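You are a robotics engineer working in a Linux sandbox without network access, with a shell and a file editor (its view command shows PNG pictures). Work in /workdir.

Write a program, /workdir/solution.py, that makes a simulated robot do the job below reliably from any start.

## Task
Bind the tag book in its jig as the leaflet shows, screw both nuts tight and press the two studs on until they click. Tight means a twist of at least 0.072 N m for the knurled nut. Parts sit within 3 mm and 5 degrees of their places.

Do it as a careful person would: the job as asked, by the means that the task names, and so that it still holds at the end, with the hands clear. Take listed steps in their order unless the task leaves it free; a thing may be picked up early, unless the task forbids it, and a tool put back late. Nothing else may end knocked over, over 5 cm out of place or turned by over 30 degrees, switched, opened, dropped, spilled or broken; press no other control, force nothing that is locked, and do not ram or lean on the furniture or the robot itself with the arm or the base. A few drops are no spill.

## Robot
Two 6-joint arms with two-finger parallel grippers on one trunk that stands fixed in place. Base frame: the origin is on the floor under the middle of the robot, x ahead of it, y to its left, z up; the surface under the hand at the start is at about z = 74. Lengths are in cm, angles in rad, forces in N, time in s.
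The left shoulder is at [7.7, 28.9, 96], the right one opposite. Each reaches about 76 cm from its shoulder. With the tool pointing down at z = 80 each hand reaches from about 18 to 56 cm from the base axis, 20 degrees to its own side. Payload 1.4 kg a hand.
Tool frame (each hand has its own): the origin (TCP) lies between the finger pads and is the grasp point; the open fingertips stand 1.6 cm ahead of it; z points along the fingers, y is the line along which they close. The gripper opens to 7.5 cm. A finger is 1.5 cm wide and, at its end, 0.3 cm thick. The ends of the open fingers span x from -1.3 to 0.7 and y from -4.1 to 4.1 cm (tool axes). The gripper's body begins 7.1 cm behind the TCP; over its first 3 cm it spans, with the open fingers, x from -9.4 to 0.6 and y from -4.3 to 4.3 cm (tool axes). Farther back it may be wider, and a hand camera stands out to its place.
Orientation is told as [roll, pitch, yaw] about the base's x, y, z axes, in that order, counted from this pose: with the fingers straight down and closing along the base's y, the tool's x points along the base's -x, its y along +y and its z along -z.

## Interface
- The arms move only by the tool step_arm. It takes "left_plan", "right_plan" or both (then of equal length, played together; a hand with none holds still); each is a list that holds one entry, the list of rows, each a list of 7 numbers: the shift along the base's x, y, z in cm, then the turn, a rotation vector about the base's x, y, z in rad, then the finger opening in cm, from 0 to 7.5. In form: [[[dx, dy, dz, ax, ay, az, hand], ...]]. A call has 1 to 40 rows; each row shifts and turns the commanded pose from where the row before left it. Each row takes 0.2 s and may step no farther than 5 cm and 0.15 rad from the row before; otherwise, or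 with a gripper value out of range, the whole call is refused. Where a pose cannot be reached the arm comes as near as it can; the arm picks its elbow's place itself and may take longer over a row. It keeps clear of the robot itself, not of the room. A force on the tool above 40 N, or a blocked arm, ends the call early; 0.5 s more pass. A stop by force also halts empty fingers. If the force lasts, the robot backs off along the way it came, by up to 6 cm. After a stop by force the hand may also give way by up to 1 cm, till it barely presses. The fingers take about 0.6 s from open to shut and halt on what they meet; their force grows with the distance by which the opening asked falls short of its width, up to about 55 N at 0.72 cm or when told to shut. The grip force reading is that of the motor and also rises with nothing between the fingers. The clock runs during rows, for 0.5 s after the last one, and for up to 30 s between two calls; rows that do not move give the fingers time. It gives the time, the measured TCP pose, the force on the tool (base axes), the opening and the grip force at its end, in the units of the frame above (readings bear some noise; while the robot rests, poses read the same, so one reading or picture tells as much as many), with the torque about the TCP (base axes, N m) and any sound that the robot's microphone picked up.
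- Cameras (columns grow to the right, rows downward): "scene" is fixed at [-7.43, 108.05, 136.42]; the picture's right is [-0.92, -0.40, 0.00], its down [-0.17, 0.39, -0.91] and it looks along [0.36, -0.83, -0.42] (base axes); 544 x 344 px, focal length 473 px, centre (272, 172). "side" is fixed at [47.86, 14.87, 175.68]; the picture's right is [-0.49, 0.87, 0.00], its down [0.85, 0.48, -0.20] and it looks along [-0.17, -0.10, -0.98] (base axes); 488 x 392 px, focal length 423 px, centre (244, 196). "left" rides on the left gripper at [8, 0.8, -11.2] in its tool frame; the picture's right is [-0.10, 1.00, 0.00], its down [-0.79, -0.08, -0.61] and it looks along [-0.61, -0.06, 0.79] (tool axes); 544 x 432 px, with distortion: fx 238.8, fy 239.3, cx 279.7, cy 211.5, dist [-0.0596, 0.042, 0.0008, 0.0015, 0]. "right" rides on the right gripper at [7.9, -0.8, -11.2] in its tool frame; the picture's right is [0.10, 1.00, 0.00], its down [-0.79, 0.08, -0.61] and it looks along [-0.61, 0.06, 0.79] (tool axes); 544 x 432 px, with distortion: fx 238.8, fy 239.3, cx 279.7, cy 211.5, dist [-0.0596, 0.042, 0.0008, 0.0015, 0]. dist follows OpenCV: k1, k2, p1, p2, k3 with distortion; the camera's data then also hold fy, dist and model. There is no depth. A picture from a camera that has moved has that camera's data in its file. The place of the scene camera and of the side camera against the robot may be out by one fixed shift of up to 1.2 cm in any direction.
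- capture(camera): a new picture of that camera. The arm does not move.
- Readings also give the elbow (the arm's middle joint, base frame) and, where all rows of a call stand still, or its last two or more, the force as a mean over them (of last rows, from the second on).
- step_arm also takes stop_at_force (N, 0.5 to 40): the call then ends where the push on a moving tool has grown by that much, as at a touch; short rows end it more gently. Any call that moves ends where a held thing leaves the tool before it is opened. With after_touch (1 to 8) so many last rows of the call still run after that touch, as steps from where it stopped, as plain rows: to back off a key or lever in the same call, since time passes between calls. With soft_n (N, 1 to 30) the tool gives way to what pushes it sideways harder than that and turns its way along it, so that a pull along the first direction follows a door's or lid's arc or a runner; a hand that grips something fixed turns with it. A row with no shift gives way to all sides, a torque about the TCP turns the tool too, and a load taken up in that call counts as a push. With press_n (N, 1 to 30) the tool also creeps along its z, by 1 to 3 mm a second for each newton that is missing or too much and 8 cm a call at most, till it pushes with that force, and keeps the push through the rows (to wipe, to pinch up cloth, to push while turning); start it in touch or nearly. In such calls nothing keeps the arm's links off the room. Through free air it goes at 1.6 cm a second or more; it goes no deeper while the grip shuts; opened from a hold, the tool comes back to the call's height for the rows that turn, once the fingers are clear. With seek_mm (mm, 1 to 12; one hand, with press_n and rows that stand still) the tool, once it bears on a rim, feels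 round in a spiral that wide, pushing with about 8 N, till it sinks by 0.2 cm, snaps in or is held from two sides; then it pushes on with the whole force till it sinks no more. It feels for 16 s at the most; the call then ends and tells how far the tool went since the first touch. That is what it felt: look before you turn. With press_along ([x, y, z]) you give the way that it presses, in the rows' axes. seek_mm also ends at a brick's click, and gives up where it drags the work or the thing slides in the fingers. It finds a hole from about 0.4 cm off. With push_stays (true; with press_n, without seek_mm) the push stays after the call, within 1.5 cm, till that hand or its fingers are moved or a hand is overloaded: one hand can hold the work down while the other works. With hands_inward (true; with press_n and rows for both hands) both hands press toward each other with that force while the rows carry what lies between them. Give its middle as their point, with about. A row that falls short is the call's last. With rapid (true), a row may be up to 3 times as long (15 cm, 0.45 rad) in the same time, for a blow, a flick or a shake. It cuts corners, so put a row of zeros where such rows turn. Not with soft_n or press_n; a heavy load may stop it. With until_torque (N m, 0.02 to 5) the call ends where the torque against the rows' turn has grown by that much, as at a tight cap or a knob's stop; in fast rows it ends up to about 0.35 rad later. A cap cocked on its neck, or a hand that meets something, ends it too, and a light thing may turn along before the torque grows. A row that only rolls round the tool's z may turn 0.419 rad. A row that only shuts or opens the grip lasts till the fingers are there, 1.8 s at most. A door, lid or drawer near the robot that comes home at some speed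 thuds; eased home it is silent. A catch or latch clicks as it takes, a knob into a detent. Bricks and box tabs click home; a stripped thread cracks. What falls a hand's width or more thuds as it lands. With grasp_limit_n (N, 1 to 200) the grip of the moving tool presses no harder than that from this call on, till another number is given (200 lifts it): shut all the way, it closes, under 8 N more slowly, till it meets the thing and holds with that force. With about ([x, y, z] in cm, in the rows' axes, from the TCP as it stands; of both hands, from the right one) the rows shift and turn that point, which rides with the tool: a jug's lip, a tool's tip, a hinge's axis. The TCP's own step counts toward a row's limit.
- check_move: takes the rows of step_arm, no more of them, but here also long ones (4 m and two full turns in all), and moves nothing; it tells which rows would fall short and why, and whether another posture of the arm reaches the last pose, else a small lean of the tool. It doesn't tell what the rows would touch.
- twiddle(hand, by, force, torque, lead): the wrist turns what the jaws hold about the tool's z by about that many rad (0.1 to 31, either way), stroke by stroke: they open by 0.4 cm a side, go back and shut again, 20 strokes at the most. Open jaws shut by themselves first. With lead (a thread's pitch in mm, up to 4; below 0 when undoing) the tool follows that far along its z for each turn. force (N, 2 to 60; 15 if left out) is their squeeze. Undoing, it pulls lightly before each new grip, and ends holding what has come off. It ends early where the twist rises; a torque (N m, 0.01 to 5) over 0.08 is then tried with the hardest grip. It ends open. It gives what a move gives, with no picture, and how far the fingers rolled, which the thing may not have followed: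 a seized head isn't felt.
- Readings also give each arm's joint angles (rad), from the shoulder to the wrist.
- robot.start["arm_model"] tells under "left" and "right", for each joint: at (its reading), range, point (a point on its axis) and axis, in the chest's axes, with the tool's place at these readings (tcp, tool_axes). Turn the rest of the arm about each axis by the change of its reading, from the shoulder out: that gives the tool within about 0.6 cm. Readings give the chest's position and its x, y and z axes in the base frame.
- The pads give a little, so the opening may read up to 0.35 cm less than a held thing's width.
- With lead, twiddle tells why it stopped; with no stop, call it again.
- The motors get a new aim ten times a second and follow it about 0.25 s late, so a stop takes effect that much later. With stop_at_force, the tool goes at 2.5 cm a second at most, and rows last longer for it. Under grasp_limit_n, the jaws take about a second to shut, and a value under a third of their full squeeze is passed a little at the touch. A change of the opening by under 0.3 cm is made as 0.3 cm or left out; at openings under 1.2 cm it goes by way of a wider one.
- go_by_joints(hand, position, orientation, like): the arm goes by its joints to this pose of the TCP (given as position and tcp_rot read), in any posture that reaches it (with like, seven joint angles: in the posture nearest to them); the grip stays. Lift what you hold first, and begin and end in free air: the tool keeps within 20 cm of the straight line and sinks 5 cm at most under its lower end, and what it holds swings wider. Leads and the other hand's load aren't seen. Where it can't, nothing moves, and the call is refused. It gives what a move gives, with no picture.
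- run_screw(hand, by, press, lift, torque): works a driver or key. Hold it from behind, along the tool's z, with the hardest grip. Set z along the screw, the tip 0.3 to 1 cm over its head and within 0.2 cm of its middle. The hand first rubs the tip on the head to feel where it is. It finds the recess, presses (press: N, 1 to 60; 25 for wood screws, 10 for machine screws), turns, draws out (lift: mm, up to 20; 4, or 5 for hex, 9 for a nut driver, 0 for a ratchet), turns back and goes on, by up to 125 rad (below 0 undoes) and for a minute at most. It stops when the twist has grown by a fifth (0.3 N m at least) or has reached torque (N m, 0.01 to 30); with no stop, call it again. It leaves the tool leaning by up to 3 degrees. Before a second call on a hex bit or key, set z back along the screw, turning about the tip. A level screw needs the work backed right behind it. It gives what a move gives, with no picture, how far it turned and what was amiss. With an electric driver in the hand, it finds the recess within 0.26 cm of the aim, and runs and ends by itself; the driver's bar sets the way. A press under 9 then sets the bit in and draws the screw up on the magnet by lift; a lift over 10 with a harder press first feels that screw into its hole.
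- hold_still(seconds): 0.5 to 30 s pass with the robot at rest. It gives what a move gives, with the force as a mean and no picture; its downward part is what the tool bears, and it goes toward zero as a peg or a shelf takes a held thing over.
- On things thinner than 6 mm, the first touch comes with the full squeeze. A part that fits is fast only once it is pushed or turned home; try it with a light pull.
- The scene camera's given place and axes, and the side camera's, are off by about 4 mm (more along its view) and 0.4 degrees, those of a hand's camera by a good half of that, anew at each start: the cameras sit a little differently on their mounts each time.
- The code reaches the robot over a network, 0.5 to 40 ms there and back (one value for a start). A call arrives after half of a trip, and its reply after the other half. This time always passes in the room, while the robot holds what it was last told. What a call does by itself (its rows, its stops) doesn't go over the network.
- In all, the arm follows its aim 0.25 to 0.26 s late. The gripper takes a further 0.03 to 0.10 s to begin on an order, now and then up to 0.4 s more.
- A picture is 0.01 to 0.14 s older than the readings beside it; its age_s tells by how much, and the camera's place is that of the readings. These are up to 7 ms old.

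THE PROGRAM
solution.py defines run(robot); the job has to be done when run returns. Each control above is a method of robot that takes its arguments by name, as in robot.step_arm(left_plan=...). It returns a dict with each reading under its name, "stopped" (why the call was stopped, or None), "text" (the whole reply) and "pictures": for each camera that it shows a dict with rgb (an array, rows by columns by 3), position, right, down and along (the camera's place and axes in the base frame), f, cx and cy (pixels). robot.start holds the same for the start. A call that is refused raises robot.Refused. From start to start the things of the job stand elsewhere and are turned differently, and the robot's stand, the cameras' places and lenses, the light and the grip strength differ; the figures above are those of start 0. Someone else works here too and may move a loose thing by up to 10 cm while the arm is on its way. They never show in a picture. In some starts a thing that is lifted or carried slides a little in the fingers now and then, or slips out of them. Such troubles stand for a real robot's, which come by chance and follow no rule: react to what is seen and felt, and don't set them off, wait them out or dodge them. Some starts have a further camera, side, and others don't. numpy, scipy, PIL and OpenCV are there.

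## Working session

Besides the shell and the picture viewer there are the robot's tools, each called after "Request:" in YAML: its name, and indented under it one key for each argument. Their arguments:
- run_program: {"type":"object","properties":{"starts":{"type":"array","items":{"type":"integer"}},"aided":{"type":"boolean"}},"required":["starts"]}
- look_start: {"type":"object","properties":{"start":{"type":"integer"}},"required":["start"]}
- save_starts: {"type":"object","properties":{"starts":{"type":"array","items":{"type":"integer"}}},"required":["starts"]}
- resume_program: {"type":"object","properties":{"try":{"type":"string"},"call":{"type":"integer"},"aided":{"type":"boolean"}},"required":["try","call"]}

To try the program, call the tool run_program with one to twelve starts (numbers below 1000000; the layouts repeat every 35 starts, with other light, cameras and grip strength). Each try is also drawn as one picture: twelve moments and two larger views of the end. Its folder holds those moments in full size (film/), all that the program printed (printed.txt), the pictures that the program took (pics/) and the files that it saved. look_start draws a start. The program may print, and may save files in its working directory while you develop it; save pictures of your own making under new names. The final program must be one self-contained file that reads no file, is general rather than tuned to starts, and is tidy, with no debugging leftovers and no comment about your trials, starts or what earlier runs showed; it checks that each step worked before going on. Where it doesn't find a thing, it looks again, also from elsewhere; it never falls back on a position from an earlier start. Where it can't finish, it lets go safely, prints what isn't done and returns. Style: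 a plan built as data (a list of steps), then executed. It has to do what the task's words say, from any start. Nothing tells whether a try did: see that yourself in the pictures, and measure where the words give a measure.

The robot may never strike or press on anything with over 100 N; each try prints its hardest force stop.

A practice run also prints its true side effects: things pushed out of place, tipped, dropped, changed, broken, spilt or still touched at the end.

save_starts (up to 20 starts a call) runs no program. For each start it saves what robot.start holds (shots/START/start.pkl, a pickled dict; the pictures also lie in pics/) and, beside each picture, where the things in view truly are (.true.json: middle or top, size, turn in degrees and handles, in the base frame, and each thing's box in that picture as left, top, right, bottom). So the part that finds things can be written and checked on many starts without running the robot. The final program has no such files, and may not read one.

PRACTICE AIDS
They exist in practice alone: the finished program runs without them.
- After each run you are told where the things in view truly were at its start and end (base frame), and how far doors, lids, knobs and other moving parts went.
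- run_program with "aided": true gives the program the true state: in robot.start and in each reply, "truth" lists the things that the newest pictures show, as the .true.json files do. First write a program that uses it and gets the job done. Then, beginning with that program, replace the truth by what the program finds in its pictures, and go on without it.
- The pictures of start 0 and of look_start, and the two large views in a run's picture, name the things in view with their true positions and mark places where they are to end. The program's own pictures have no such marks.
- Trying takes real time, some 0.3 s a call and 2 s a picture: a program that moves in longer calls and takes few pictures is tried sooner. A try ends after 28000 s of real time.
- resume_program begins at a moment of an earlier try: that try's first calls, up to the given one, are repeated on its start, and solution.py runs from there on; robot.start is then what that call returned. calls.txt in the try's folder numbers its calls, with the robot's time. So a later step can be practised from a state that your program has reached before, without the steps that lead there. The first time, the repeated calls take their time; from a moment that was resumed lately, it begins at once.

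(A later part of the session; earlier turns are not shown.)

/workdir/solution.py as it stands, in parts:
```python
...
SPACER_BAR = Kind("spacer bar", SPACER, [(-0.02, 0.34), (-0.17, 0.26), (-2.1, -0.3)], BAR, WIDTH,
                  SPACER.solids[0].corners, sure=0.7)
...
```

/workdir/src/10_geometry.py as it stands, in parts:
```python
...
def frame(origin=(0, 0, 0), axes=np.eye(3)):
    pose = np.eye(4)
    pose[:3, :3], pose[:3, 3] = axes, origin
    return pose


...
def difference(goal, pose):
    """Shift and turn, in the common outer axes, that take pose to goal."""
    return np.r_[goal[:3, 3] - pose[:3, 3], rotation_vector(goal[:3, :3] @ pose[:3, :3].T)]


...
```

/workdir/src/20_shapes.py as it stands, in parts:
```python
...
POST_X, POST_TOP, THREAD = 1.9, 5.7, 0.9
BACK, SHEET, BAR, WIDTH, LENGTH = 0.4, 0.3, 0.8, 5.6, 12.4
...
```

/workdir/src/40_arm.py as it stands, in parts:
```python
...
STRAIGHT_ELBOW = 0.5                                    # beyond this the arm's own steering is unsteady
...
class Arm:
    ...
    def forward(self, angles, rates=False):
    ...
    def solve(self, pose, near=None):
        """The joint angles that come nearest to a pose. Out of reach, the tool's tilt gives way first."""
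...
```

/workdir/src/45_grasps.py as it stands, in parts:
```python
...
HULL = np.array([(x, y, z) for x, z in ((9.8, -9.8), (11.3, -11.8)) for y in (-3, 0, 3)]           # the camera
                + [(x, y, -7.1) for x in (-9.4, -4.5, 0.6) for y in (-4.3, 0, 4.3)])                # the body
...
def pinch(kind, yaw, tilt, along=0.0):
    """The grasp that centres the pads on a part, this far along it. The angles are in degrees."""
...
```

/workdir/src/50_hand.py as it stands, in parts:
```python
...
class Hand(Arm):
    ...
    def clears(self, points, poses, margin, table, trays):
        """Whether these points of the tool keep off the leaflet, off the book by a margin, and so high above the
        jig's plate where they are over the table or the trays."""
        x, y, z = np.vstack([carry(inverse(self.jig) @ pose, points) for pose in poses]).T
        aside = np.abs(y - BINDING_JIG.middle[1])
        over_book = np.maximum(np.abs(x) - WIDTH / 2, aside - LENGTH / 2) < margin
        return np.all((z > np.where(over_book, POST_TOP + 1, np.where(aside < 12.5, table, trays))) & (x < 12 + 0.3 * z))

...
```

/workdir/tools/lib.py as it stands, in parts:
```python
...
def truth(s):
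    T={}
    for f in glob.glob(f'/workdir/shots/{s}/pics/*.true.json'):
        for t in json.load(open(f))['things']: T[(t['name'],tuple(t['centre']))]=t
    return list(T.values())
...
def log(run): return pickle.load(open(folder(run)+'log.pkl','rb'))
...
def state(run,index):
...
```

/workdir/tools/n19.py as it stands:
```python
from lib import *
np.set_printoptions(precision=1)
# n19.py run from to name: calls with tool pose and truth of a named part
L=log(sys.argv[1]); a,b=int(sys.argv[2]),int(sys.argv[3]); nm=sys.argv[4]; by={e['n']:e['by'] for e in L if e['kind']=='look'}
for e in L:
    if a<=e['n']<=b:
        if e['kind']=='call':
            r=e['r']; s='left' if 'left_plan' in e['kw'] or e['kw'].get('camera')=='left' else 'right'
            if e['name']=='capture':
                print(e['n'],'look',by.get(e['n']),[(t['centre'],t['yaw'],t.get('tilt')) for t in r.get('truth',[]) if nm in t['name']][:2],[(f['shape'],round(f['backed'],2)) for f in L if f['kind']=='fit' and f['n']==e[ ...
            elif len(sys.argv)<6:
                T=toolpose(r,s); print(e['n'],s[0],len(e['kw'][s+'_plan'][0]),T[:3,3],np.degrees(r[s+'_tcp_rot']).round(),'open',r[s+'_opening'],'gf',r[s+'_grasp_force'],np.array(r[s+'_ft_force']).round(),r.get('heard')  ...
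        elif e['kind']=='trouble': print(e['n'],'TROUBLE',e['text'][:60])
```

```bash
cd /workdir/tools && python3 ev.py 037:209 307 480 | cut -c1-170 | head -90; python3 n19.py 037:209 330 380 teal | cut -c1-200
```

```text
  307 inspect JIG 0.96/239  [47.05, 11.52, 75.25] [0, 0, 0, -5, -9, 2]
  307 inspect SPACER 0.89/62  [47.07, 11.55, 79.05] [0, 0, 1, -3, 0, -3]
  307 inspect SPACER 0.89/62  [47.07, 11.56, 79.06] [0, 0, -2, -3, 0, -2]
  307 inspect SPACER 0.37/28  [46.97, 11.54, 79.81] [-1, 0, 3, 22, 3, 1]
  307 CONFIRM spacer bar [ 0.2  0.2  1.  -3.1  0.3 -2.6] [0.96, 0.89]
== 307 thread the front cover
  312 fit_loose front cover 0.92/253 1.00 [45.13, -7.26, 75.43] [-1, 1, -1, -1, -1, -2]
  319 take_hold COVER 0.92/273  [45.03, -7.25, 75.43] [-1, 0, 0, 0, -1, -1]
  322 check_load COVER 0.92/246  [45.16, -7.26, 83.79] [0, 0, 0, -1, -16, 0]
  333 fit_loose front cover 0.99/316 1.00 [34.38, 10.35, 74.07] [2, 0, 1, -3, 0, 2]
  337 take_hold COVER 0.97/311  [34.36, 10.34, 74.0] [0, 0, -1, -2, 0, 1]
  340 check_load COVER 0.96/281  [34.37, 10.3, 83.72] [0, -1, 0, 1, -4, -3]
  342 check_load COVER 0.95/279  [46.96, 11.59, 83.59] [0, 0, 0, 1, 0, 1]
  342 line_up JIG 0.97/192  [47.03, 11.56, 75.24] [0, 0, 0, 8, 2, 0]
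  344 check_load COVER 0.96/282  [47.14, 11.6, 81.35] [0, 0, 0, 0, 0, -1]
  344 line_up JIG 0.99/168  [47.03, 11.58, 75.22] [0, 0, 0, -1, -5, 0]
  348 PECK front cover True calls 4 rubs 0 [-0.9 -0.  -3.1  7.5 20.5  2.1]
  365 PECK front cover False calls 17 rubs 12 [-0.8 -1.1 -1.7  2.1 46.8 -1.3]
  368 check_load COVER 0.98/288  [46.89, 11.7, 83.53] [0, 0, 0, -4, 1, 0]
  368 line_up JIG 0.94/188  [47.1, 11.61, 75.29] [1, 0, 1, 4, 10, 0]
  370 check_load COVER 0.98/288  [47.06, 11.6, 81.55] [0, 0, 0, -1, 1, 0]
  370 line_up JIG 0.95/169  [47.02, 11.58, 75.21] [-1, 0, -1, 1, 5, -3]
  376 PECK front cover True calls 6 rubs 0 [-0.9  0.5 -4.2  6.7  7.1  0.2]
  393 PECK front cover False calls 17 rubs 12 [-0.9 -0.6 -1.6 -0.5 28.3  1.5]
  396 check_load COVER 0.96/282  [47.24, 11.51, 83.64] [0, 0, 0, -11, 1, -1]
  396 line_up JIG 0.94/201  [47.1, 11.56, 75.29] [1, 0, 1, -4, -5, 2]
  398 check_load COVER 0.97/284  [47.11, 11.62, 81.38] [0, 0, 0, 0, 0, 0]
  398 line_up JIG 0.95/161  [47.03, 11.56, 75.21] [-1, 0, -1, 0, -4, 1]
  401 PECK front cover True calls 3 rubs 0 [-1.3  0.6 -4.1  3.5 23.5  0.8]
  417 PECK front cover False calls 16 rubs 12 [-0.8 -0.7 -1.6  2.9 44.4  3.8]
  420 check_load COVER 0.96/283  [47.0, 11.64, 83.47] [0, 0, 0, -1, -2, 1]
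  420 line_up JIG 0.96/189  [47.08, 11.6, 75.29] [1, 0, 1, 3, 2, 0]
  422 check_load COVER 0.98/288  [47.09, 11.56, 81.33] [0, 0, 0, -1, 1, -1]
  422 line_up JIG 0.96/165  [47.02, 11.57, 75.23] [-1, 0, -1, -2, 0, 0]
  432 PECK front cover True calls 10 rubs 0 [-1.3  0.5 -4.8 10.2 15.2 -2.3]
  449 PECK front cover False calls 17 rubs 12 [-0.7 -0.5 -1.8  8.  39.8  4.1]
  452 check_load COVER 0.98/289  [47.13, 11.56, 83.63] [0, 0, 0, -8, 0, 1]
  452 line_up JIG 0.96/202  [47.11, 11.55, 75.28] [1, 0, 1, -1, -1, 0]
  454 check_load COVER 0.97/285  [47.09, 11.67, 81.47] [0, 0, 0, -1, 0, -1]
  454 line_up JIG 0.97/163  [47.02, 11.58, 75.2] [-1, 0, -1, 2, 2, -1]
  460 PECK front cover True calls 6 rubs 0 [-1.2  0.3 -5.6  5.2 14.3 -0.1]
  477 PECK front cover False calls 17 rubs 12 [-0.9 -1.3 -1.4 -7.6 41.5  1.2]
  478 TROUBLE the front cover sticks on the posts
330 r 1 [ 30.6 -32.5  94.9] [ 1. -3. -7.] open 7.07 gf 0.0 [ 2.  0. -1.]  
331 l 21 [33.9 10.7 85.2] [ -3. -19. -87.] open 7.49 gf 0.0 [1. 0. 4.]  
332 l 10 [34.  11.  78.2] [ -3. -19. -86.] open 7.49 gf 0.0 [-1. -2.  3.]  
333 look approach [([34.4, 4.9, 74.4], -90.0, 0)] [('COVER', np.float64(0.99))]
334 l 5 [34.2 11.  76.1] [ -3. -19. -87.] open 7.49 gf 0.0 [-1. -1.  4.]  
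335 l 6 [34.5 10.8 76. ] [ -2. -20. -87.] open 7.49 gf 0.0 [-0. -1.  3.]  
336 l 10 [34.3 10.9 75.6] [ -3. -19. -86.] open 7.49 gf 0.1 [-5.  2.  3.]  
337 look take_hold [([34.4, 4.9, 74.4], -90.0, 0)] [('COVER', np.float64(0.97))]
338 l 3 [34.2 11.  75.6] [ -3. -19. -86.] open 5.49 gf 57.2 [-2.  1.  5.]  
339 l 8 [34.2 11.  85.2] [ -3. -19. -87.] open 5.49 gf 57.3 [-1.  1. -4.]  
340 look pick [([34.3, 4.9, 84.0], -90.0, 0)] [('COVER', np.float64(0.96))]
341 l 10 [46.8 12.1 85.2] [ -3. -20. -87.] open 5.49 gf 56.6 [-10.   2.  -2.]  
342 look line_up [([46.9, 6.0, 84.1], -90.0, 0)] [('COVER', np.float64(0.95)), ('JIG', np.float64(0.97))]
343 l 5 [46.9 11.9 83. ] [ -3. -19. -87.] open 5.49 gf 57.3 [1. 1. 3.]  
344 look line_up [([47.1, 5.9, 81.8], -90.0, 1)] [('COVER', np.float64(0.96)), ('JIG', np.float64(0.99))]
345 l 6 [46.8 11.8 82.9] [ -3. -19. -87.] open 5.49 gf 56.8 [-2.  2.  1.]  
346 l 6 [46.8 11.8 82.9] [ -3. -19. -86.] open 5.49 gf 56.9 [-1.  2.  2.]  
347 l 6 [46.8 11.8 82.9] [ -3. -19. -86.] open 5.49 gf 57.0 [0. 0. 3.]  
348 l 10 [46.7 11.9 82.3] [ -4. -19. -86.] open 5.49 gf 56.9 [-3.  0.  2.]  
349 l 6 [46.8 11.9 82. ] [ -4. -19. -86.] open 5.49 gf 57.1 [-7.  3.  1.]  
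350 l 6 [46.8 11.9 82. ] [ -4. -19. -86.] open 5.49 gf 57.0 [-6.  2.  1.]  
351 l 6 [46.8 11.9 81.9] [ -4. -19. -86.] open 5.49 gf 56.8 [-7.  2.  1.]  
352 l 6 [46.9 11.9 81.9] [ -4. -19. -86.] open 5.49 gf 57.6 [-4.  2.  1.]  
353 l 9 [46.8 11.9 81.7] [ -4. -19. -86.] open 5.49 gf 57.0 [-5.  2.  2.]  
354 l 9 [46.8 11.9 81.6] [ -4. -19. -86.] open 5.49 gf 56.8 [-8.  3.  2.]  
355 l 9 [46.8 11.9 81.6] [ -4. -19. -86.] open 5.49 gf 56.7 [-6.  2.  2.]  
356 l 9 [46.9 11.9 81.6] [ -4. -19. -86.] open 5.49 gf 56.9 [-4.  1.  3.]  
357 l 9 [46.9 11.9 81.5] [ -4. -19. -86.] open 5.49 gf 56.9 [-7.  2.  3.]  
358 l 9 [46.8 12.  81.5] [ -5. -19. -86.] open 5.49 gf 56.9 [-4.  1.  2.]  
359 l 9 [46.8 12.  81.5] [ -5. -19. -86.] open 5.49 gf 57.2 [-5.  2.  2.]  
360 l 9 [46.9 12.  81.5] [ -5. -19. -85.] open 5.49 gf 57.1 [-7.  2.  3.]  
361 l 9 [47.  12.  81.5] [ -5. -19. -86.] open 5.49 gf 56.7 [-3.  2.  2.]  
362 l 9 [46.9 11.9 81.5] [ -5. -19. -86.] open 5.49 gf 57.3 [-4.  2.  4.]  
363 l 9 [46.9 11.9 81.5] [ -5. -19. -86.] open 5.49 gf 57.3 [-5.  1.  3.]  
364 l 9 [46.8 12.  81.5] [ -5. -19. -86.] open 5.49 gf 57.4 [-3.  2.  4.]  
365 l 9 [46.8 11.9 81.5] [ -6. -19. -86.] open 5.49 gf 57.0 [-6.  2.  4.]  
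366 l 16 [47.1 11.9 82.8] [ -4. -20. -86.] open 5.49 gf 57.2 [ 4. -1. -3.]  
367 l 5 [46.7 12.  85.2] [ -3. -19. -86.] open 5.49 gf 56.6 [ 0.  2. -3.]  
368 look line_up [([46.8, 6.0, 84.0], -90.0, 0)] [('COVER', np.float64(0.98)), ('JIG', np.float64(0.94))]
369 l 5 [46.9 11.9 83.2] [ -3. -19. -87.] open 5.49 gf 57.3 [0. 0. 2.]  
370 look line_up [([47.1, 5.9, 82.0], -90.0, 1)] [('COVER', np.float64(0.98)), ('JIG', np.float64(0.95))]
371 l 6 [46.9 11.8 82.8] [ -3. -19. -87.] open 5.49 gf 56.5 [-3.  1.  2.]  
372 l 6 [46.9 11.8 82.8] [ -3. -19. -87.] open 5.49 gf 56.8 [0. 2. 2.]  
373 l 6 [46.9 11.8 82.8] [ -3. -19. -87.] open 5.49 gf 56.7 [-1.  1.  2.]  
374 l 6 [47.  11.7 82.8] [ -3. -19. -87.] open 5.49 gf 56.4 [-2.  1.  2.]  
375 l 6 [47.  11.8 82.8] [ -3. -19. -87.] open 5.49 gf 56.5 [-0.  1.  1.]  
376 l 9 [46.8 11.9 82.2] [ -4. -18. -87.] open 5.49 gf 56.8 [-3.  2.  2.]  
377 l 6 [46.9 11.9 81.9] [ -4. -18. -87.] open 5.49 gf 57.4 [-1. -0.  0.]  
378 l 6 [46.9 11.9 81.9] [ -4. -18. -87.] open 5.49 gf 57.0 [-5.  2.  2.]  
379 l 6 [46.9 11.9 81.9] [ -4. -18. -87.] open 5.49 gf 57.4 [-8.  2.  1.]  
380 l 6 [46.9 11.8 81.8] [ -4. -18. -87.] open 5.49 gf 56.8 [-10.   4.   1.]  
```

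```bash
cd /workdir/tools && cat > q5.py <<'E'
from lib import *
for run in sys.argv[2:]:
    L=log(run); r=[]; step=0
    for e in L:
        if e['kind']=='step': step=e['index']
        if e['kind']=='rub': r.append((e['z']-e['goal']-.25)*10)
        if e['kind']=='peck':
            if e['most']>6 and (step==8)==(sys.argv[1]=='1') and (step==8 or len(r)>2): print(run,step,e['ok'],' '.join('%.1f'%v for v in r),'-> %.1f'%(e['miss'][2]*10),'roll %.0f'%(e['miss'][4]*1e3))
            r=[]
E
R=$(ls ../runs | grep -E '^03[457]' | sed 's/_start/:/'); python3 q5.py 1 $R; echo; python3 q5.py 0 $R
```

```text
034:106 8 True -1.6 -2.3 -> -2.8 roll 13
034:111 8 True -2.0 -> -2.7 roll 14
034:116 8 True -2.1 -2.2 -2.3 -2.3 -2.4 -2.3 -2.2 -2.3 -2.3 -> -2.5 roll 10
034:121 8 True 0.6 -1.3 -2.3 -> -2.6 roll 8
034:122 8 False -1.2 -1.6 -2.1 -1.5 -1.8 -1.7 -1.6 -1.7 -1.6 -1.6 -1.6 -1.5 -> -1.4 roll 29
034:122 8 False -1.7 -2.1 -2.1 -2.3 -2.3 -2.3 -2.2 -2.3 -2.4 -2.3 -2.2 -2.3 -> -2.4 roll 31
034:122 8 True -1.5 -1.8 -1.8 -2.1 -2.1 -2.4 -2.2 -2.1 -2.0 -> -2.9 roll 20
034:124 8 True 1.1 1.2 0.9 0.7 0.7 -1.4 -> -2.5 roll 17
034:129 8 True -1.6 -2.0 -2.1 -2.1 -2.3 -2.4 -2.2 -2.3 -2.4 -> -2.5 roll 11
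034:137 8 True -1.7 -2.2 -2.3 -> -2.6 roll 13
034:39 8 True  -> -3.2 roll 13
034:45 8 True 0.3 0.4 0.5 0.5 0.7 -1.1 -2.1 -> -2.6 roll 13
034:62 8 True -2.2 -> -2.7 roll 17
035:142 8 True -2.3 -> -3.0 roll -19
035:143 8 True  -> -2.9 roll 15
035:145 8 True -2.1 -> -2.6 roll 15
035:148 8 True -0.7 -1.4 -1.6 -2.1 -> -2.6 roll 9
035:152 8 True 0.9 1.3 -0.2 -2.4 -> -2.6 roll 10
035:158 8 True -0.7 -0.7 -0.7 -> -4.2 roll 2
035:161 8 True -1.8 -1.9 -2.3 -2.5 -2.4 -> -2.7 roll 17
035:162 8 True -1.3 -1.5 -1.5 -1.9 -2.0 -> -2.8 roll 10
035:163 8 True -1.4 -1.6 -2.0 -> -2.5 roll 15
035:168 8 True -2.3 -> -2.6 roll 14
035:171 8 True 1.0 0.9 -2.0 -2.4 -2.5 -2.4 -> -2.7 roll 24
037:179 8 True 1.4 1.8 1.1 1.5 1.0 1.5 -2.3 -2.1 -2.0 -2.2 -> -2.8 roll 1
037:182 8 True -2.2 -2.3 -2.3 -2.3 -2.3 -2.4 -> -2.8 roll 29
037:189 8 True 0.5 0.4 -2.3 -> -2.6 roll 9
037:201 8 True -1.2 -1.4 -1.7 -2.4 -2.5 -2.1 -2.4 -> -2.5 roll 18
037:205 8 True -1.4 -1.8 -2.3 -> -2.8 roll 8
037:208 8 True -2.1 -2.4 -> -2.5 roll 13
037:209 8 False -0.4 -0.8 -0.9 -1.2 -1.6 -1.6 -1.6 -1.9 -1.9 -1.9 -2.0 -1.7 -> -1.7 roll 47
037:209 8 False 0.7 0.8 1.1 1.0 1.0 0.9 0.0 -0.9 -1.0 -1.4 -1.8 -1.8 -> -1.6 roll 28
037:209 8 False 1.0 1.1 1.0 1.0 1.2 1.2 1.3 1.4 1.2 -0.3 -0.7 -1.6 -> -1.6 roll 44
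037:209 8 False 0.8 1.0 -0.7 -1.0 -1.3 -1.6 -1.7 -1.7 -2.2 -2.1 -2.0 -1.9 -> -1.8 roll 40
037:209 8 False -0.6 -1.0 -1.4 -1.6 -1.9 -1.8 -1.9 -1.9 -2.2 -2.1 -1.9 -1.7 -> -1.4 roll 41
037:209 8 False 1.5 1.6 -0.4 -0.8 -1.6 -1.7 -1.5 -1.6 -1.6 -1.6 -1.3 -1.3 -> -1.3 roll 48
037:209 8 False 1.1 1.4 1.4 1.4 1.2 1.1 -0.2 -0.7 -1.2 -1.7 -1.8 -1.4 -> -1.3 roll 32
037:209 8 False 1.1 1.1 1.0 1.0 0.9 0.9 1.1 1.2 -0.7 -2.1 -1.9 -1.9 -> -1.8 roll 36
037:209 8 False -1.7 -2.2 -2.3 -2.4 -2.2 -1.9 -1.6 -1.7 -2.1 -2.2 -2.0 -1.6 -> -1.4 roll 56
037:209 8 True -0.2 -0.7 -1.0 -1.2 -1.6 -1.5 -2.3 -> -2.6 roll 30

034:106 2 True -0.7 -0.8 -1.0 -1.1 -1.1 -> -9.1 roll 21
034:106 4 True -0.4 -0.4 -0.6 -0.6 -0.6 -0.6 -0.6 -> -7.7 roll 19
034:106 6 True 0.7 0.7 0.6 -> -4.1 roll 14
034:111 6 True 0.8 0.7 0.5 -> -2.8 roll 17
034:111 7 True 0.8 0.9 0.7 0.7 0.7 0.6 0.6 0.8 -> -5.1 roll 18
034:114 1 True -1.0 -1.1 -2.2 -1.5 -1.5 -2.2 -1.7 -> -11.5 roll 27
034:121 1 True -0.4 -0.2 -0.3 -> -6.8 roll 16
034:124 3 True 0.8 0.8 0.8 0.8 0.8 -> -2.9 roll 21
034:39 1 True 0.8 0.7 0.3 -0.2 0.2 0.1 0.1 -> -9.1 roll 1
034:39 3 True 1.5 1.4 1.4 0.9 1.3 -> -4.4 roll 5
034:45 1 True 0.1 0.3 0.3 0.5 0.4 0.3 0.2 -> -3.4 roll 15
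034:62 4 True -0.8 -1.1 -1.1 -> -4.7 roll 5
034:62 7 True 0.6 0.0 0.0 -> -7.0 roll 14
035:142 1 True 1.3 0.9 0.5 0.4 0.7 0.7 0.7 -> -8.7 roll -5
035:142 2 False -1.2 -0.9 -1.6 -1.5 -1.7 -1.1 -1.2 -1.4 -1.7 -2.1 -1.6 -1.4 -> -2.0 roll -1
035:142 2 True -0.9 -0.5 -0.6 -0.7 -0.8 -1.1 -1.7 -1.2 -> -11.3 roll -1
035:142 4 True 0.6 0.5 0.8 0.2 0.7 0.6 0.2 -> -9.4 roll -17
035:142 7 True 2.2 1.5 1.4 1.3 1.3 1.8 -> -2.5 roll -17
035:143 4 True 0.5 0.3 -0.2 -0.2 -0.3 -0.2 -0.2 -> -15.8 roll 23
035:145 3 True 0.8 0.8 1.1 0.8 1.0 -0.7 -> -4.4 roll 17
035:152 1 True 0.2 0.2 0.1 -0.8 -> -7.4 roll 34
035:152 2 True 1.1 0.7 0.6 0.7 1.0 0.1 -> -7.3 roll 35
035:152 3 True 1.3 0.7 1.0 -> -5.2 roll 12
035:152 6 True 0.9 1.0 1.2 1.1 1.4 1.1 1.4 -> -4.1 roll 34
035:158 2 True -0.1 -0.3 -0.1 -0.1 -0.3 -0.4 -0.2 -> -10.7 roll 63
035:158 6 True 1.2 0.5 0.4 -> -6.0 roll 26
035:158 7 True 0.3 0.2 -0.1 -0.1 0.1 -0.1 -0.4 -> -7.1 roll 31
035:161 6 True 0.6 0.7 0.8 0.8 0.8 0.7 0.9 0.9 -> -4.6 roll 19
035:162 3 True 0.4 0.7 0.7 0.5 0.5 -2.2 -> -5.5 roll 26
035:163 7 True 0.9 0.9 -1.2 -> -3.9 roll 11
035:171 1 True -0.1 -0.5 -0.1 0.1 -> -5.3 roll 28
035:171 4 True 1.5 1.7 1.6 1.6 1.4 -> -3.0 roll 18
037:179 1 True -0.2 -0.5 -0.7 -1.0 -1.5 -1.5 -1.2 -1.7 -1.3 -> -14.9 roll 7
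037:179 2 True -0.1 -0.8 -0.8 -> -11.0 roll 6
037:179 6 True 1.1 0.4 0.7 -> -8.9 roll 3
037:179 7 True 1.5 1.2 1.0 0.4 0.6 1.2 0.9 -> -8.7 roll 3
037:189 3 True 0.6 0.8 0.7 0.5 0.5 -> -2.8 roll 20
037:189 5 True -0.2 -0.1 -0.2 -0.1 -0.2 -> -3.3 roll 16
037:189 6 True 0.6 0.6 0.6 0.5 0.4 0.4 0.3 -> -6.5 roll 27
037:190 3 True 0.9 1.1 0.8 -> -3.6 roll 11
037:195 1 False 1.5 1.2 1.8 2.0 2.3 2.4 2.9 3.1 3.1 3.3 3.5 3.9 -> 4.8 roll -362
037:201 3 True 0.1 0.2 -1.1 -> -3.3 roll 8
037:205 1 True 0.5 0.3 0.3 -> -4.3 roll -1
037:208 7 True 0.9 0.9 0.8 -> -7.9 roll 12
```

```bash
cd /workdir/tools && python3 - <<'E'
from lib import *
print([t for t in truth(20) if 'jig' in t['name'] or 'back' in t['name']])
for run in ('037:195','037:204','035:169'):
    L=log(run); print(run,{(tuple(t['centre']),t['yaw']) for e in L if e['kind']=='call' for t in e['r'].get('truth',[]) if t['name']=='binding jig'})
E
cat n28.py n27.py; python3 n27.py 2>&1 | tail -50
```

```text
[{'name': 'back cover', 'centre': [57.0, -4.0, 78.2], 'size': [12.4, 5.6, 5.7], 'yaw': -90.0, 'tilt': 0, 'foot_top_z': [75.4, 81.1], 'box': [35, 226, 106, 264]}, {'name': 'binding jig', 'centre': [57.0, -4.0, 74.8], 'size': [16.4, 9.2, 1.7], 'yaw': -90.0, 'tilt': 0, 'foot_top_z': [74.0, 75.7], 'box': [16, 216, 120, 252]}]
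037:195 {((57.0, -4.0, 74.8), -90.0), ((57.4, -4.4, 74.8), -92.0)}
037:204 {((57.1, -4.1, 74.8), -89.0), ((57.0, -4.0, 74.8), -90.0), ((57.1, -4.0, 74.8), -89.0)}
035:169 {((57.0, -4.0, 74.8), -90.0)}
from lib import *
import os
rows={}
for d in sorted(glob.glob('/workdir/runs/0[23]*')):
    run=os.path.basename(d)
    try:
        L=pickle.load(open(d+'/log.pkl','rb'))
        if not [e for e in L if e['kind']=='step' and e['index']==0]: continue
        job=state(run.replace('_start',':'),1)
    except Exception as e: continue
    hs={h.side:h for h in (job.worker,job.helper)}
    if np.any(hs['left'].shift): rows[int(run.split('start')[1])%35]=hs
print(sorted(rows))
for k,hs in sorted(rows.items()):
    print(k,end=' ')
    for side,opts in (('left',((-90,-30),(-90,-40),(90,25),(90,30))),('right',((90,-30),(90,-40),(-90,25),(-90,30)))):
        h=hs[side]; jig=upright([57.1,1.0,PLATE]) if k!=29 else h.jig
        print(side,'%4.0f'%(h.offsets[3]*1000),end=' ')
        for yaw,tilt in opts:
            g=pinch(SPACER_BAR,yaw,tilt); print('%5.2f'%h.room(jig@frame(BACK*Z)@g,jig@frame((POST_TOP+.6)*Z)@g),end=' ')
    print()
from lib import *
import os
rows=[]
for d in sorted(glob.glob('/workdir/runs/0[23]*')):
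    run=os.path.basename(d)
    try:
        L=pickle.load(open(d+'/log.pkl','rb'))
    except Exception as e: continue
    if not [e for e in L if e['kind']=='step' and e['index']==0]: continue
    try: job=state(run.replace('_start',':'),1)
    except Exception as e: continue
    hs={h.side:h for h in (job.worker,job.helper)}
    if not np.any(hs['left'].shift): continue
    rows.append((run,hs))
    print(run,*[(h.offsets*1000).round().astype(int) for h in hs.values()],*[h.shift.round(1) for h in hs.values()],hs['left'].jig[:2,3].round(1),hs['left'].points[0].round(1))
h=hs['left']; print(h.points,h.axes,h.zero)
for t in np.arange(0,0.9,0.1):
    a=np.array([0,1.2,t,0,1.57,0]); link=np.eye(4)
    for axis,point,angle in list(zip(h.axes,h.points,a-h.zero))[:3]:
        turn=rotation(angle*axis); link=link@frame(point-turn@point,turn)
    print(round(t,1),np.linalg.norm(carry(link,h.points[3])-h.points[1]).round(2))
034_start121 [ -1  14   7 -33 -12   6] [ -1  -2 -18 -26   5 -53] [-0.3  0.5  0.7] [-1.1 -0.2 -0.4] [47.2 -3.8] [ 6.  30.  91.9]
034_start122 [ 1  7 12 27 27 -7] [ -2  -5  22  40  -7 -30] [ 0.5 -0.9  0.2] [ 1.2  0.7 -0. ] [56.9  0.7] [ 6.  30.  91.9]
034_start124 [ 0 -4 -2 -7  7 -1] [ -2  29 -32   4 -29  71] [-0.2 -0.  -0.1] [ 0.  -0.8  0.3] [52.2 16.3] [ 6.  30.  91.9]
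034_start129 [  0  18 -17   5  -9  39] [  2  16 -11 -41  20 -98] [-0.1  0.4  0.2] [-1.2 -0.2  0.4] [47.2 11.1] [ 6.  30.  91.9]
034_start137 [  1   0  14 -19  14 -62] [ 1 18 -1 36 21 20] [-0.3 -0.3  0.3] [0.6 0.7 0.3] [42.   1.3] [ 6.  30.  91.9]
034_start39 [  1   1 -10 -30   8 -67] [  0  -1   0  -8  -1 -47] [-1.   0.2 -0.2] [-0.3  0.  -0.2] [57.2  6.5] [ 6.  30.  91.9]
034_start45 [ 0 15 -8 39 -2 -4] [ 0 11  8 20 12 14] [ 0.7 -0.4  0.2] [0.5 0.6 0.5] [47.  10.7] [ 6.  30.  91.9]
034_start62 [  2  12 -11   5  40  -4] [  3  -1  -8 -60  36   2] [-0.4 -0.4  0.2] [-1.6 -0.2 -0.1] [51.9 -3.8] [ 6.  30.  91.9]
035_start142 [  1   7 -18 -38  -7  -3] [ 0  2  5  5  9 10] [-1.   0.7 -0.1] [0.1 0.2 0.1] [57.4  6.6] [ 6.  30.  91.9]
035_start143 [ -2   4   3  -3 -48   1] [  0   0   8  -4   8 -15] [0.4 0.6 0. ] [-0.   0.2  0.2] [57.3  0.8] [ 6.  30.  91.9]
035_start145 [  1   6   2  80  23 -65] [  2   3  12 -30  38   8] [ 1.3 -1.6  0. ] [-0.6  0.2  0.4] [46.5  5.1] [ 6.  30.  91.9]
035_start148 [ -1  11   3 -23 -31  34] [ -1  -2  -4 -20 -22 -47] [0.  0.7 0.4] [-0.4 -0.4 -0.3] [47.4  1.2] [ 6.  30.  91.9]
035_start152 [  3   3   1 -54  46  15] [ -1  17   8  64 -20 -43] [-1.3  0.2  0.3] [1.5 0.9 0.3] [52.2  6.8] [ 6.  30.  91.9]
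035_start158 [  0  20   0 -10  -4 -36] [   0    6  -13   -8    3 -125] [-0.1  0.   0.7] [-0.7  0.2 -0. ] [52.  -4.1] [ 6.  30.  91.9]
035_start161 [  1  13  -8  45  31 -28] [  0 -11  44  -1  -8 -84] [ 0.5 -0.9  0.1] [0.7 0.9 0.4] [41.8 10.6] [ 6.  30.  91.9]
035_start162 [  2  13  -5  58  59 -55] [  0  -1  28 -17  15  19] [ 0.5 -1.6  0.1] [0.1 0.3 0.5] [41.5 10.5] [ 6.  30.  91.9]
035_start163 [  0  -4   3 -19  -3  41] [  1  24  17   4  24 -44] [-0.2  0.3  0. ] [0.1 0.8 1.2] [47.3 16.3] [ 6.  30.  91.9]
035_start168 [ 1  1 -7 51 37  9] [  1  12   6 -27  17 -29] [ 0.6 -0.9 -0.2] [-0.5  0.   0.5] [47.  10.8] [ 6.  30.  91.9]
035_start169 [   2    2   21 -141    6  -14] [ -2  -7  12   8 -23  42] [-2.5  1.5  0.5] [ 0.6 -0.2 -0.2] [57.9  2.5] [ 6.  30.  91.9]
035_start171 [  1   3   3 -37  14 -19] [  1  19  -3  55  45 -11] [-0.8  0.2  0.3] [0.7 1.3 0.5] [52.2  6.4] [ 6.  30.  91.9]
037_start179 [  2   0  -3 -41  12 -62] [  0   4  -2 -10  -5 -55] [-1.1  0.2 -0. ] [-0.3 -0.  -0. ] [57.1  6.6] [ 6.  30.  91.9]
037_start182 [  0  13  -8 -27  -6  75] [  1   5   4  17  24 -92] [-0.4  0.7  0.4] [0.1 0.8 0.2] [52.5  1.4] [ 6.  30.  91.9]
037_start189 [ -1   2  -1  11 -16 -16] [ 2  0 13  2 33 28] [ 0.3  0.  -0.1] [0.1 0.5 0.1] [52.2  5.9] [ 6.  30.  91.9]
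037_start190 [  4   0  -5 -73  18  -1] [   1   16   11 -107   -7   67] [-1.6  0.8  0.2] [-1.6 -1.6  0.8] [52.5 11.9] [ 6.  30.  91.9]
037_start195 [  1   8  -5 -25  16  66] [  5   5  -6 -38  64 -40] [-0.5  0.4  0.1] [-1.3  0.4  0.2] [57.3  1.3] [ 6.  30.  91.9]
037_start201 [ 3 -4  3 23 67 26] [ 1 11 21 -3 31 24] [ 0.1 -1.  -0.1] [0.1 0.6 0.7] [46.9 11.1] [ 6.  30.  91.9]
037_start204 [   3   24   -3 -136    4  -22] [ -1  -3  12   0 -22  52] [-2.7  1.6  0.9] [ 0.5 -0.3 -0. ] [57.9  2.5] [ 6.  30.  91.9]
037_start205 [  1   9  -9 -22  16 -57] [  1   0   8 -40  26  36] [-0.8  0.   0.2] [-0.8 -0.2  0.3] [47.2  6.4] [ 6.  30.  91.9]
037_start208 [ 1  6 15 25 33 49] [ -1   6  20  82 -15 -13] [ 0.6 -0.8  0.3] [2.2 1.1 0.1] [51.9  0.4] [ 6.  30.  91.9]
037_start209 [  1  20 -20 -30   6 -46] [   2   14   10   27   12 -111] [-1.1  0.3  0.4] [0.4 1.  0.5] [47.2 11.6] [ 6.  30.  91.9]
[[  6.01  29.98  91.9 ]
 [  7.74  28.98  95.99]
 [ 13.    25.95 121.68]
 [ 34.84  13.36 120.79]
 [ 38.28  11.37 113.4 ]
 [ 34.85  13.31 109.86]] [[ 0.     0.    -1.   ]
 [ 0.5    0.866  0.   ]
 [ 0.5    0.866  0.   ]
 [ 0.5    0.866  0.   ]
 [ 0.866 -0.5    0.003]
 [ 0.002  0.009  1.   ]] [0.523 0.232 1.614 1.292 1.562 0.511]
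0.0 51.5
0.1 51.75
0.2 51.87
0.3 51.86
0.4 51.72
0.5 51.46
0.6 51.06
0.7 50.54
0.8 49.89
```

```bash
cd /workdir/tools && cat > q6.py <<'E'
from lib import *
np.set_printoptions(precision=2)
for run in sys.argv[1:]:
    job=state(run,1)
    for h in (job.worker,job.helper):
        print(run,h.side,h.limits.round(2).tolist(),(h.offsets*1e3).round(),h.jig[:2,3]); h.limits[0,2]=STRAIGHT_ELBOW
        for yaw,tilt in ((-90,-30),(-90,-40),(-90,-45),(90,25),(90,30),(90,35),(90,40),(90,45)):
            g=pinch(SPACER_BAR,yaw*h.outward,tilt); out=[]
            for z in (BACK,POST_TOP+.6):
                T=h.jig@frame(z*Z)@g; a=h.solve(T); out+=[a-h.offsets,(difference(T,h.forward(a))*[10,10,10,1e3,1e3,1e3]).round()]
            print('  ',yaw*h.outward,tilt,*out,h.clears(HULL,[h.jig@frame(BACK*Z)@g],1.7,.7,1.0))
E
python3 q6.py 037:195 037:204
```

```text
037:195 left [[-2.58, -1.54, 0.5, -1.54, 0.03, -2.06], [3.02, 2.06, 3.05, 1.54, 3.11, 2.06]] [  1.   8.  -5. -25.  16.  66.] [57.3   1.28]
   -90 -30 [ 0.44  1.3   0.6   0.91  1.09 -1.11] [  2.  -1.   0.  47.  94. -34.] [ 0.44  1.18  0.6   0.99  1.09 -1.1 ] [  3.  -1.   1.  64. 120. -43.] True
   -90 -40 [ 0.39  1.31  0.6   0.89  0.92 -1.13] [  1.  -0.   0.  17.  36. -21.] [ 0.39  1.2   0.6   0.97  0.92 -1.12] [  1.  -0.   0.  29.  58. -33.] True
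   -90 -45 [ 0.36  1.33  0.6   0.88  0.83 -1.14] [ 0. -0.  0.  5. 12. -9.] [ 0.36  1.21  0.6   0.96  0.83 -1.12] [  1.  -0.   0.  15.  31. -22.] True
   90 25 [0.33 1.35 0.6  1.02 1.15 1.88] [  1.  -0.   0.  11.  32. -23.] [0.33 1.24 0.6  1.11 1.15 1.9 ] [  1.  -0.   0.  20.  47. -34.] True
   90 30 [0.31 1.37 0.6  1.   1.06 1.87] [  0.  -0.   0.   5.  15. -13.] [0.31 1.26 0.6  1.09 1.06 1.88] [  1.  -0.   0.  11.  27. -23.] True
   90 35 [0.3  1.39 0.6  0.97 0.97 1.85] [ 0. -0. -0.  1.  2. -2.] [0.3  1.28 0.6  1.07 0.97 1.86] [  0.  -0.   0.   4.  10. -10.] True
   90 40 [0.28 1.39 0.66 0.89 0.89 1.86] [ 0. -0. -0.  0.  0. -0.] [0.28 1.29 0.62 1.03 0.89 1.86] [ 0. -0.  0.  0.  0. -0.] True
   90 45 [0.27 1.39 0.72 0.8  0.8  1.87] [ 0. -0. -0.  0.  0. -0.] [0.27 1.27 0.72 0.92 0.8  1.87] [ 0. -0.  0.  0.  0. -0.] False
037:195 right [[-2.58, -1.54, 0.5, -1.54, 0.03, -2.06], [3.02, 2.06, 3.05, 1.54, 3.11, 2.06]] [  5.   5.  -6. -38.  64. -40.] [57.15  0.81]
   90 -30 [ 0.45  1.31  0.6   0.87  1.05 -0.97] [  3.   1.   0. -64. 122.  43.] [ 0.45  1.2   0.6   0.94  1.05 -0.96] [  3.   1.   1. -82. 146.  52.] True
   90 -40 [ 0.4   1.32  0.6   0.84  0.89 -0.97] [  1.   0.   0. -29.  59.  34.] [ 0.4   1.21  0.6   0.92  0.89 -0.96] [  2.   1.   0. -43.  79.  45.] True
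   90 -45 [ 0.38  1.34  0.6   0.83  0.8  -0.98] [  1.   0.   0. -15.  32.  22.] [ 0.38  1.22  0.6   0.91  0.8  -0.96] [  1.   0.   0. -26.  49.  34.] True
   -90 25 [0.35 1.36 0.6  0.98 1.1  2.02] [  1.   1.   0. -24.  62.  23.] [0.35 1.25 0.6  1.07 1.1  2.02] [  2.   1.   0. -36.  82.  23.] False
   -90 30 [0.33 1.38 0.6  0.96 1.02 2.02] [  1.   0.   0. -13.  37.  25.] [0.33 1.27 0.6  1.05 1.02 2.02] [  1.   1.   0. -22.  53.  25.] False
   -90 35 [0.31 1.4  0.6  0.93 0.94 2.02] [ 1.  0. -0. -6. 19. 19.] [0.31 1.29 0.6  1.03 0.93 2.02] [  1.   0.   0. -12.  28.  22.] False
   -90 40 [0.3  1.43 0.6  0.89 0.85 2.02] [ 0.  0. -0. -2.  7.  8.] [0.3  1.31 0.6  1.   0.85 2.02] [ 0.  0.  0. -4. 10. 12.] False
   -90 45 [0.29 1.44 0.62 0.83 0.76 2.02] [ 0.  0. -0. -0.  0.  0.] [0.29 1.33 0.62 0.95 0.76 2.02] [ 0.  0.  0. -0.  0.  0.] False
037:204 left [[-2.58, -1.54, 0.5, -1.54, 0.03, -2.06], [3.02, 2.06, 3.05, 1.54, 3.11, 2.06]] [   3.   24.   -3. -136.    4.  -22.] [57.95  2.49]
   -90 -30 [ 0.42  1.31  0.6   0.89  1.11 -1.  ] [  4.  -1.   0.  84. 171. -61.] [ 0.42  1.2   0.6   0.97  1.11 -0.99] [  4.  -2.   1. 100. 192. -68.] True
   -90 -40 [ 0.37  1.33  0.6   0.87  0.94 -0.99] [  3.  -1.   0.  50. 108. -61.] [ 0.37  1.22  0.6   0.95  0.94 -0.98] [  3.  -1.   0.  63. 124. -71.] True
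   -90 -45 [ 0.35  1.34  0.6   0.85  0.86 -0.99] [  2.  -1.   0.  36.  80. -55.] [ 0.35  1.23  0.6   0.93  0.86 -0.98] [  2.  -1.   0.  47.  93. -65.] True
   90 25 [0.32 1.36 0.6  1.   1.17 2.02] [  3.  -1.   0.  38. 109. -68.] [0.32 1.25 0.6  1.09 1.16 2.02] [  3.  -1.   0.  50. 123. -68.] True
   90 30 [0.3  1.38 0.6  0.97 1.09 2.02] [  2.  -1.  -0.  28.  85. -69.] [0.3  1.27 0.6  1.07 1.08 2.02] [  2.  -1.   0.  37.  96. -69.] True
   90 35 [0.29 1.4  0.6  0.94 1.   2.02] [  2.  -0.  -0.  20.  66. -66.] [0.29 1.29 0.6  1.05 1.   2.02] [  2.  -0.   0.  28.  73. -65.] True
   90 40 [0.27 1.43 0.6  0.9  0.92 2.02] [  2.  -0.  -0.  15.  56. -57.] [0.27 1.31 0.6  1.01 0.91 2.02] [  2.  -0.   0.  20.  56. -56.] True
   90 45 [0.26 1.45 0.6  0.85 0.84 2.02] [  2.  -0.  -0.   9.  50. -46.] [0.26 1.34 0.6  0.97 0.83 2.02] [  1.  -0.   0.  14.  43. -45.] False
037:204 right [[-2.58, -1.54, 0.5, -1.54, 0.03, -2.06], [3.02, 2.06, 3.05, 1.54, 3.11, 2.06]] [ -1.  -3.  12.   0. -22.  52.] [57.23  1.73]
   90 -30 [ 0.49  1.3   0.6   0.84  1.14 -1.04] [  2.   1.   0. -56.  98.  35.] [ 0.49  1.19  0.6   0.92  1.14 -1.03] [  3.   1.   1. -75. 124.  44.] True
   90 -40 [ 0.44  1.32  0.6   0.82  0.98 -1.05] [  1.   0.   0. -19.  35.  20.] [ 0.44  1.2   0.6   0.9   0.98 -1.03] [  1.   0.   0. -33.  56.  32.] True
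   90 -45 [ 0.42  1.33  0.6   0.81  0.89 -1.06] [ 0.  0.  0. -4.  8.  6.] [ 0.42  1.22  0.6   0.89  0.89 -1.04] [  1.   0.   0. -15.  27.  19.] True
   -90 25 [0.39 1.35 0.6  0.97 1.19 1.96] [  1.   0.   0. -12.  28.  20.] [0.39 1.24 0.6  1.06 1.19 1.97] [  1.   0.   0. -22.  44.  31.] False
   -90 30 [0.37 1.37 0.6  0.94 1.11 1.94] [ 0.  0.  0. -4.  9.  7.] [0.37 1.26 0.6  1.04 1.11 1.95] [  1.   0.   0. -10.  21.  18.] False
   -90 35 [0.36 1.37 0.65 0.88 1.02 1.94] [ 0.  0.  0. -0.  0.  0.] [0.36 1.28 0.6  1.02 1.02 1.94] [ 0.  0.  0. -1.  2.  2.] False
   -90 40 [0.34 1.36 0.73 0.78 0.94 1.95] [ 0.  0.  0. -0.  0.  0.] [0.34 1.26 0.7  0.91 0.94 1.95] [ 0.  0.  0. -0.  0.  0.] False
   -90 45 [0.33 1.36 0.79 0.68 0.86 1.96] [-0. -0.  0.  0. -0. -0.] [0.33 1.24 0.79 0.8  0.86 1.96] [-0. -0. -0.  0. -0. -0.] False
```

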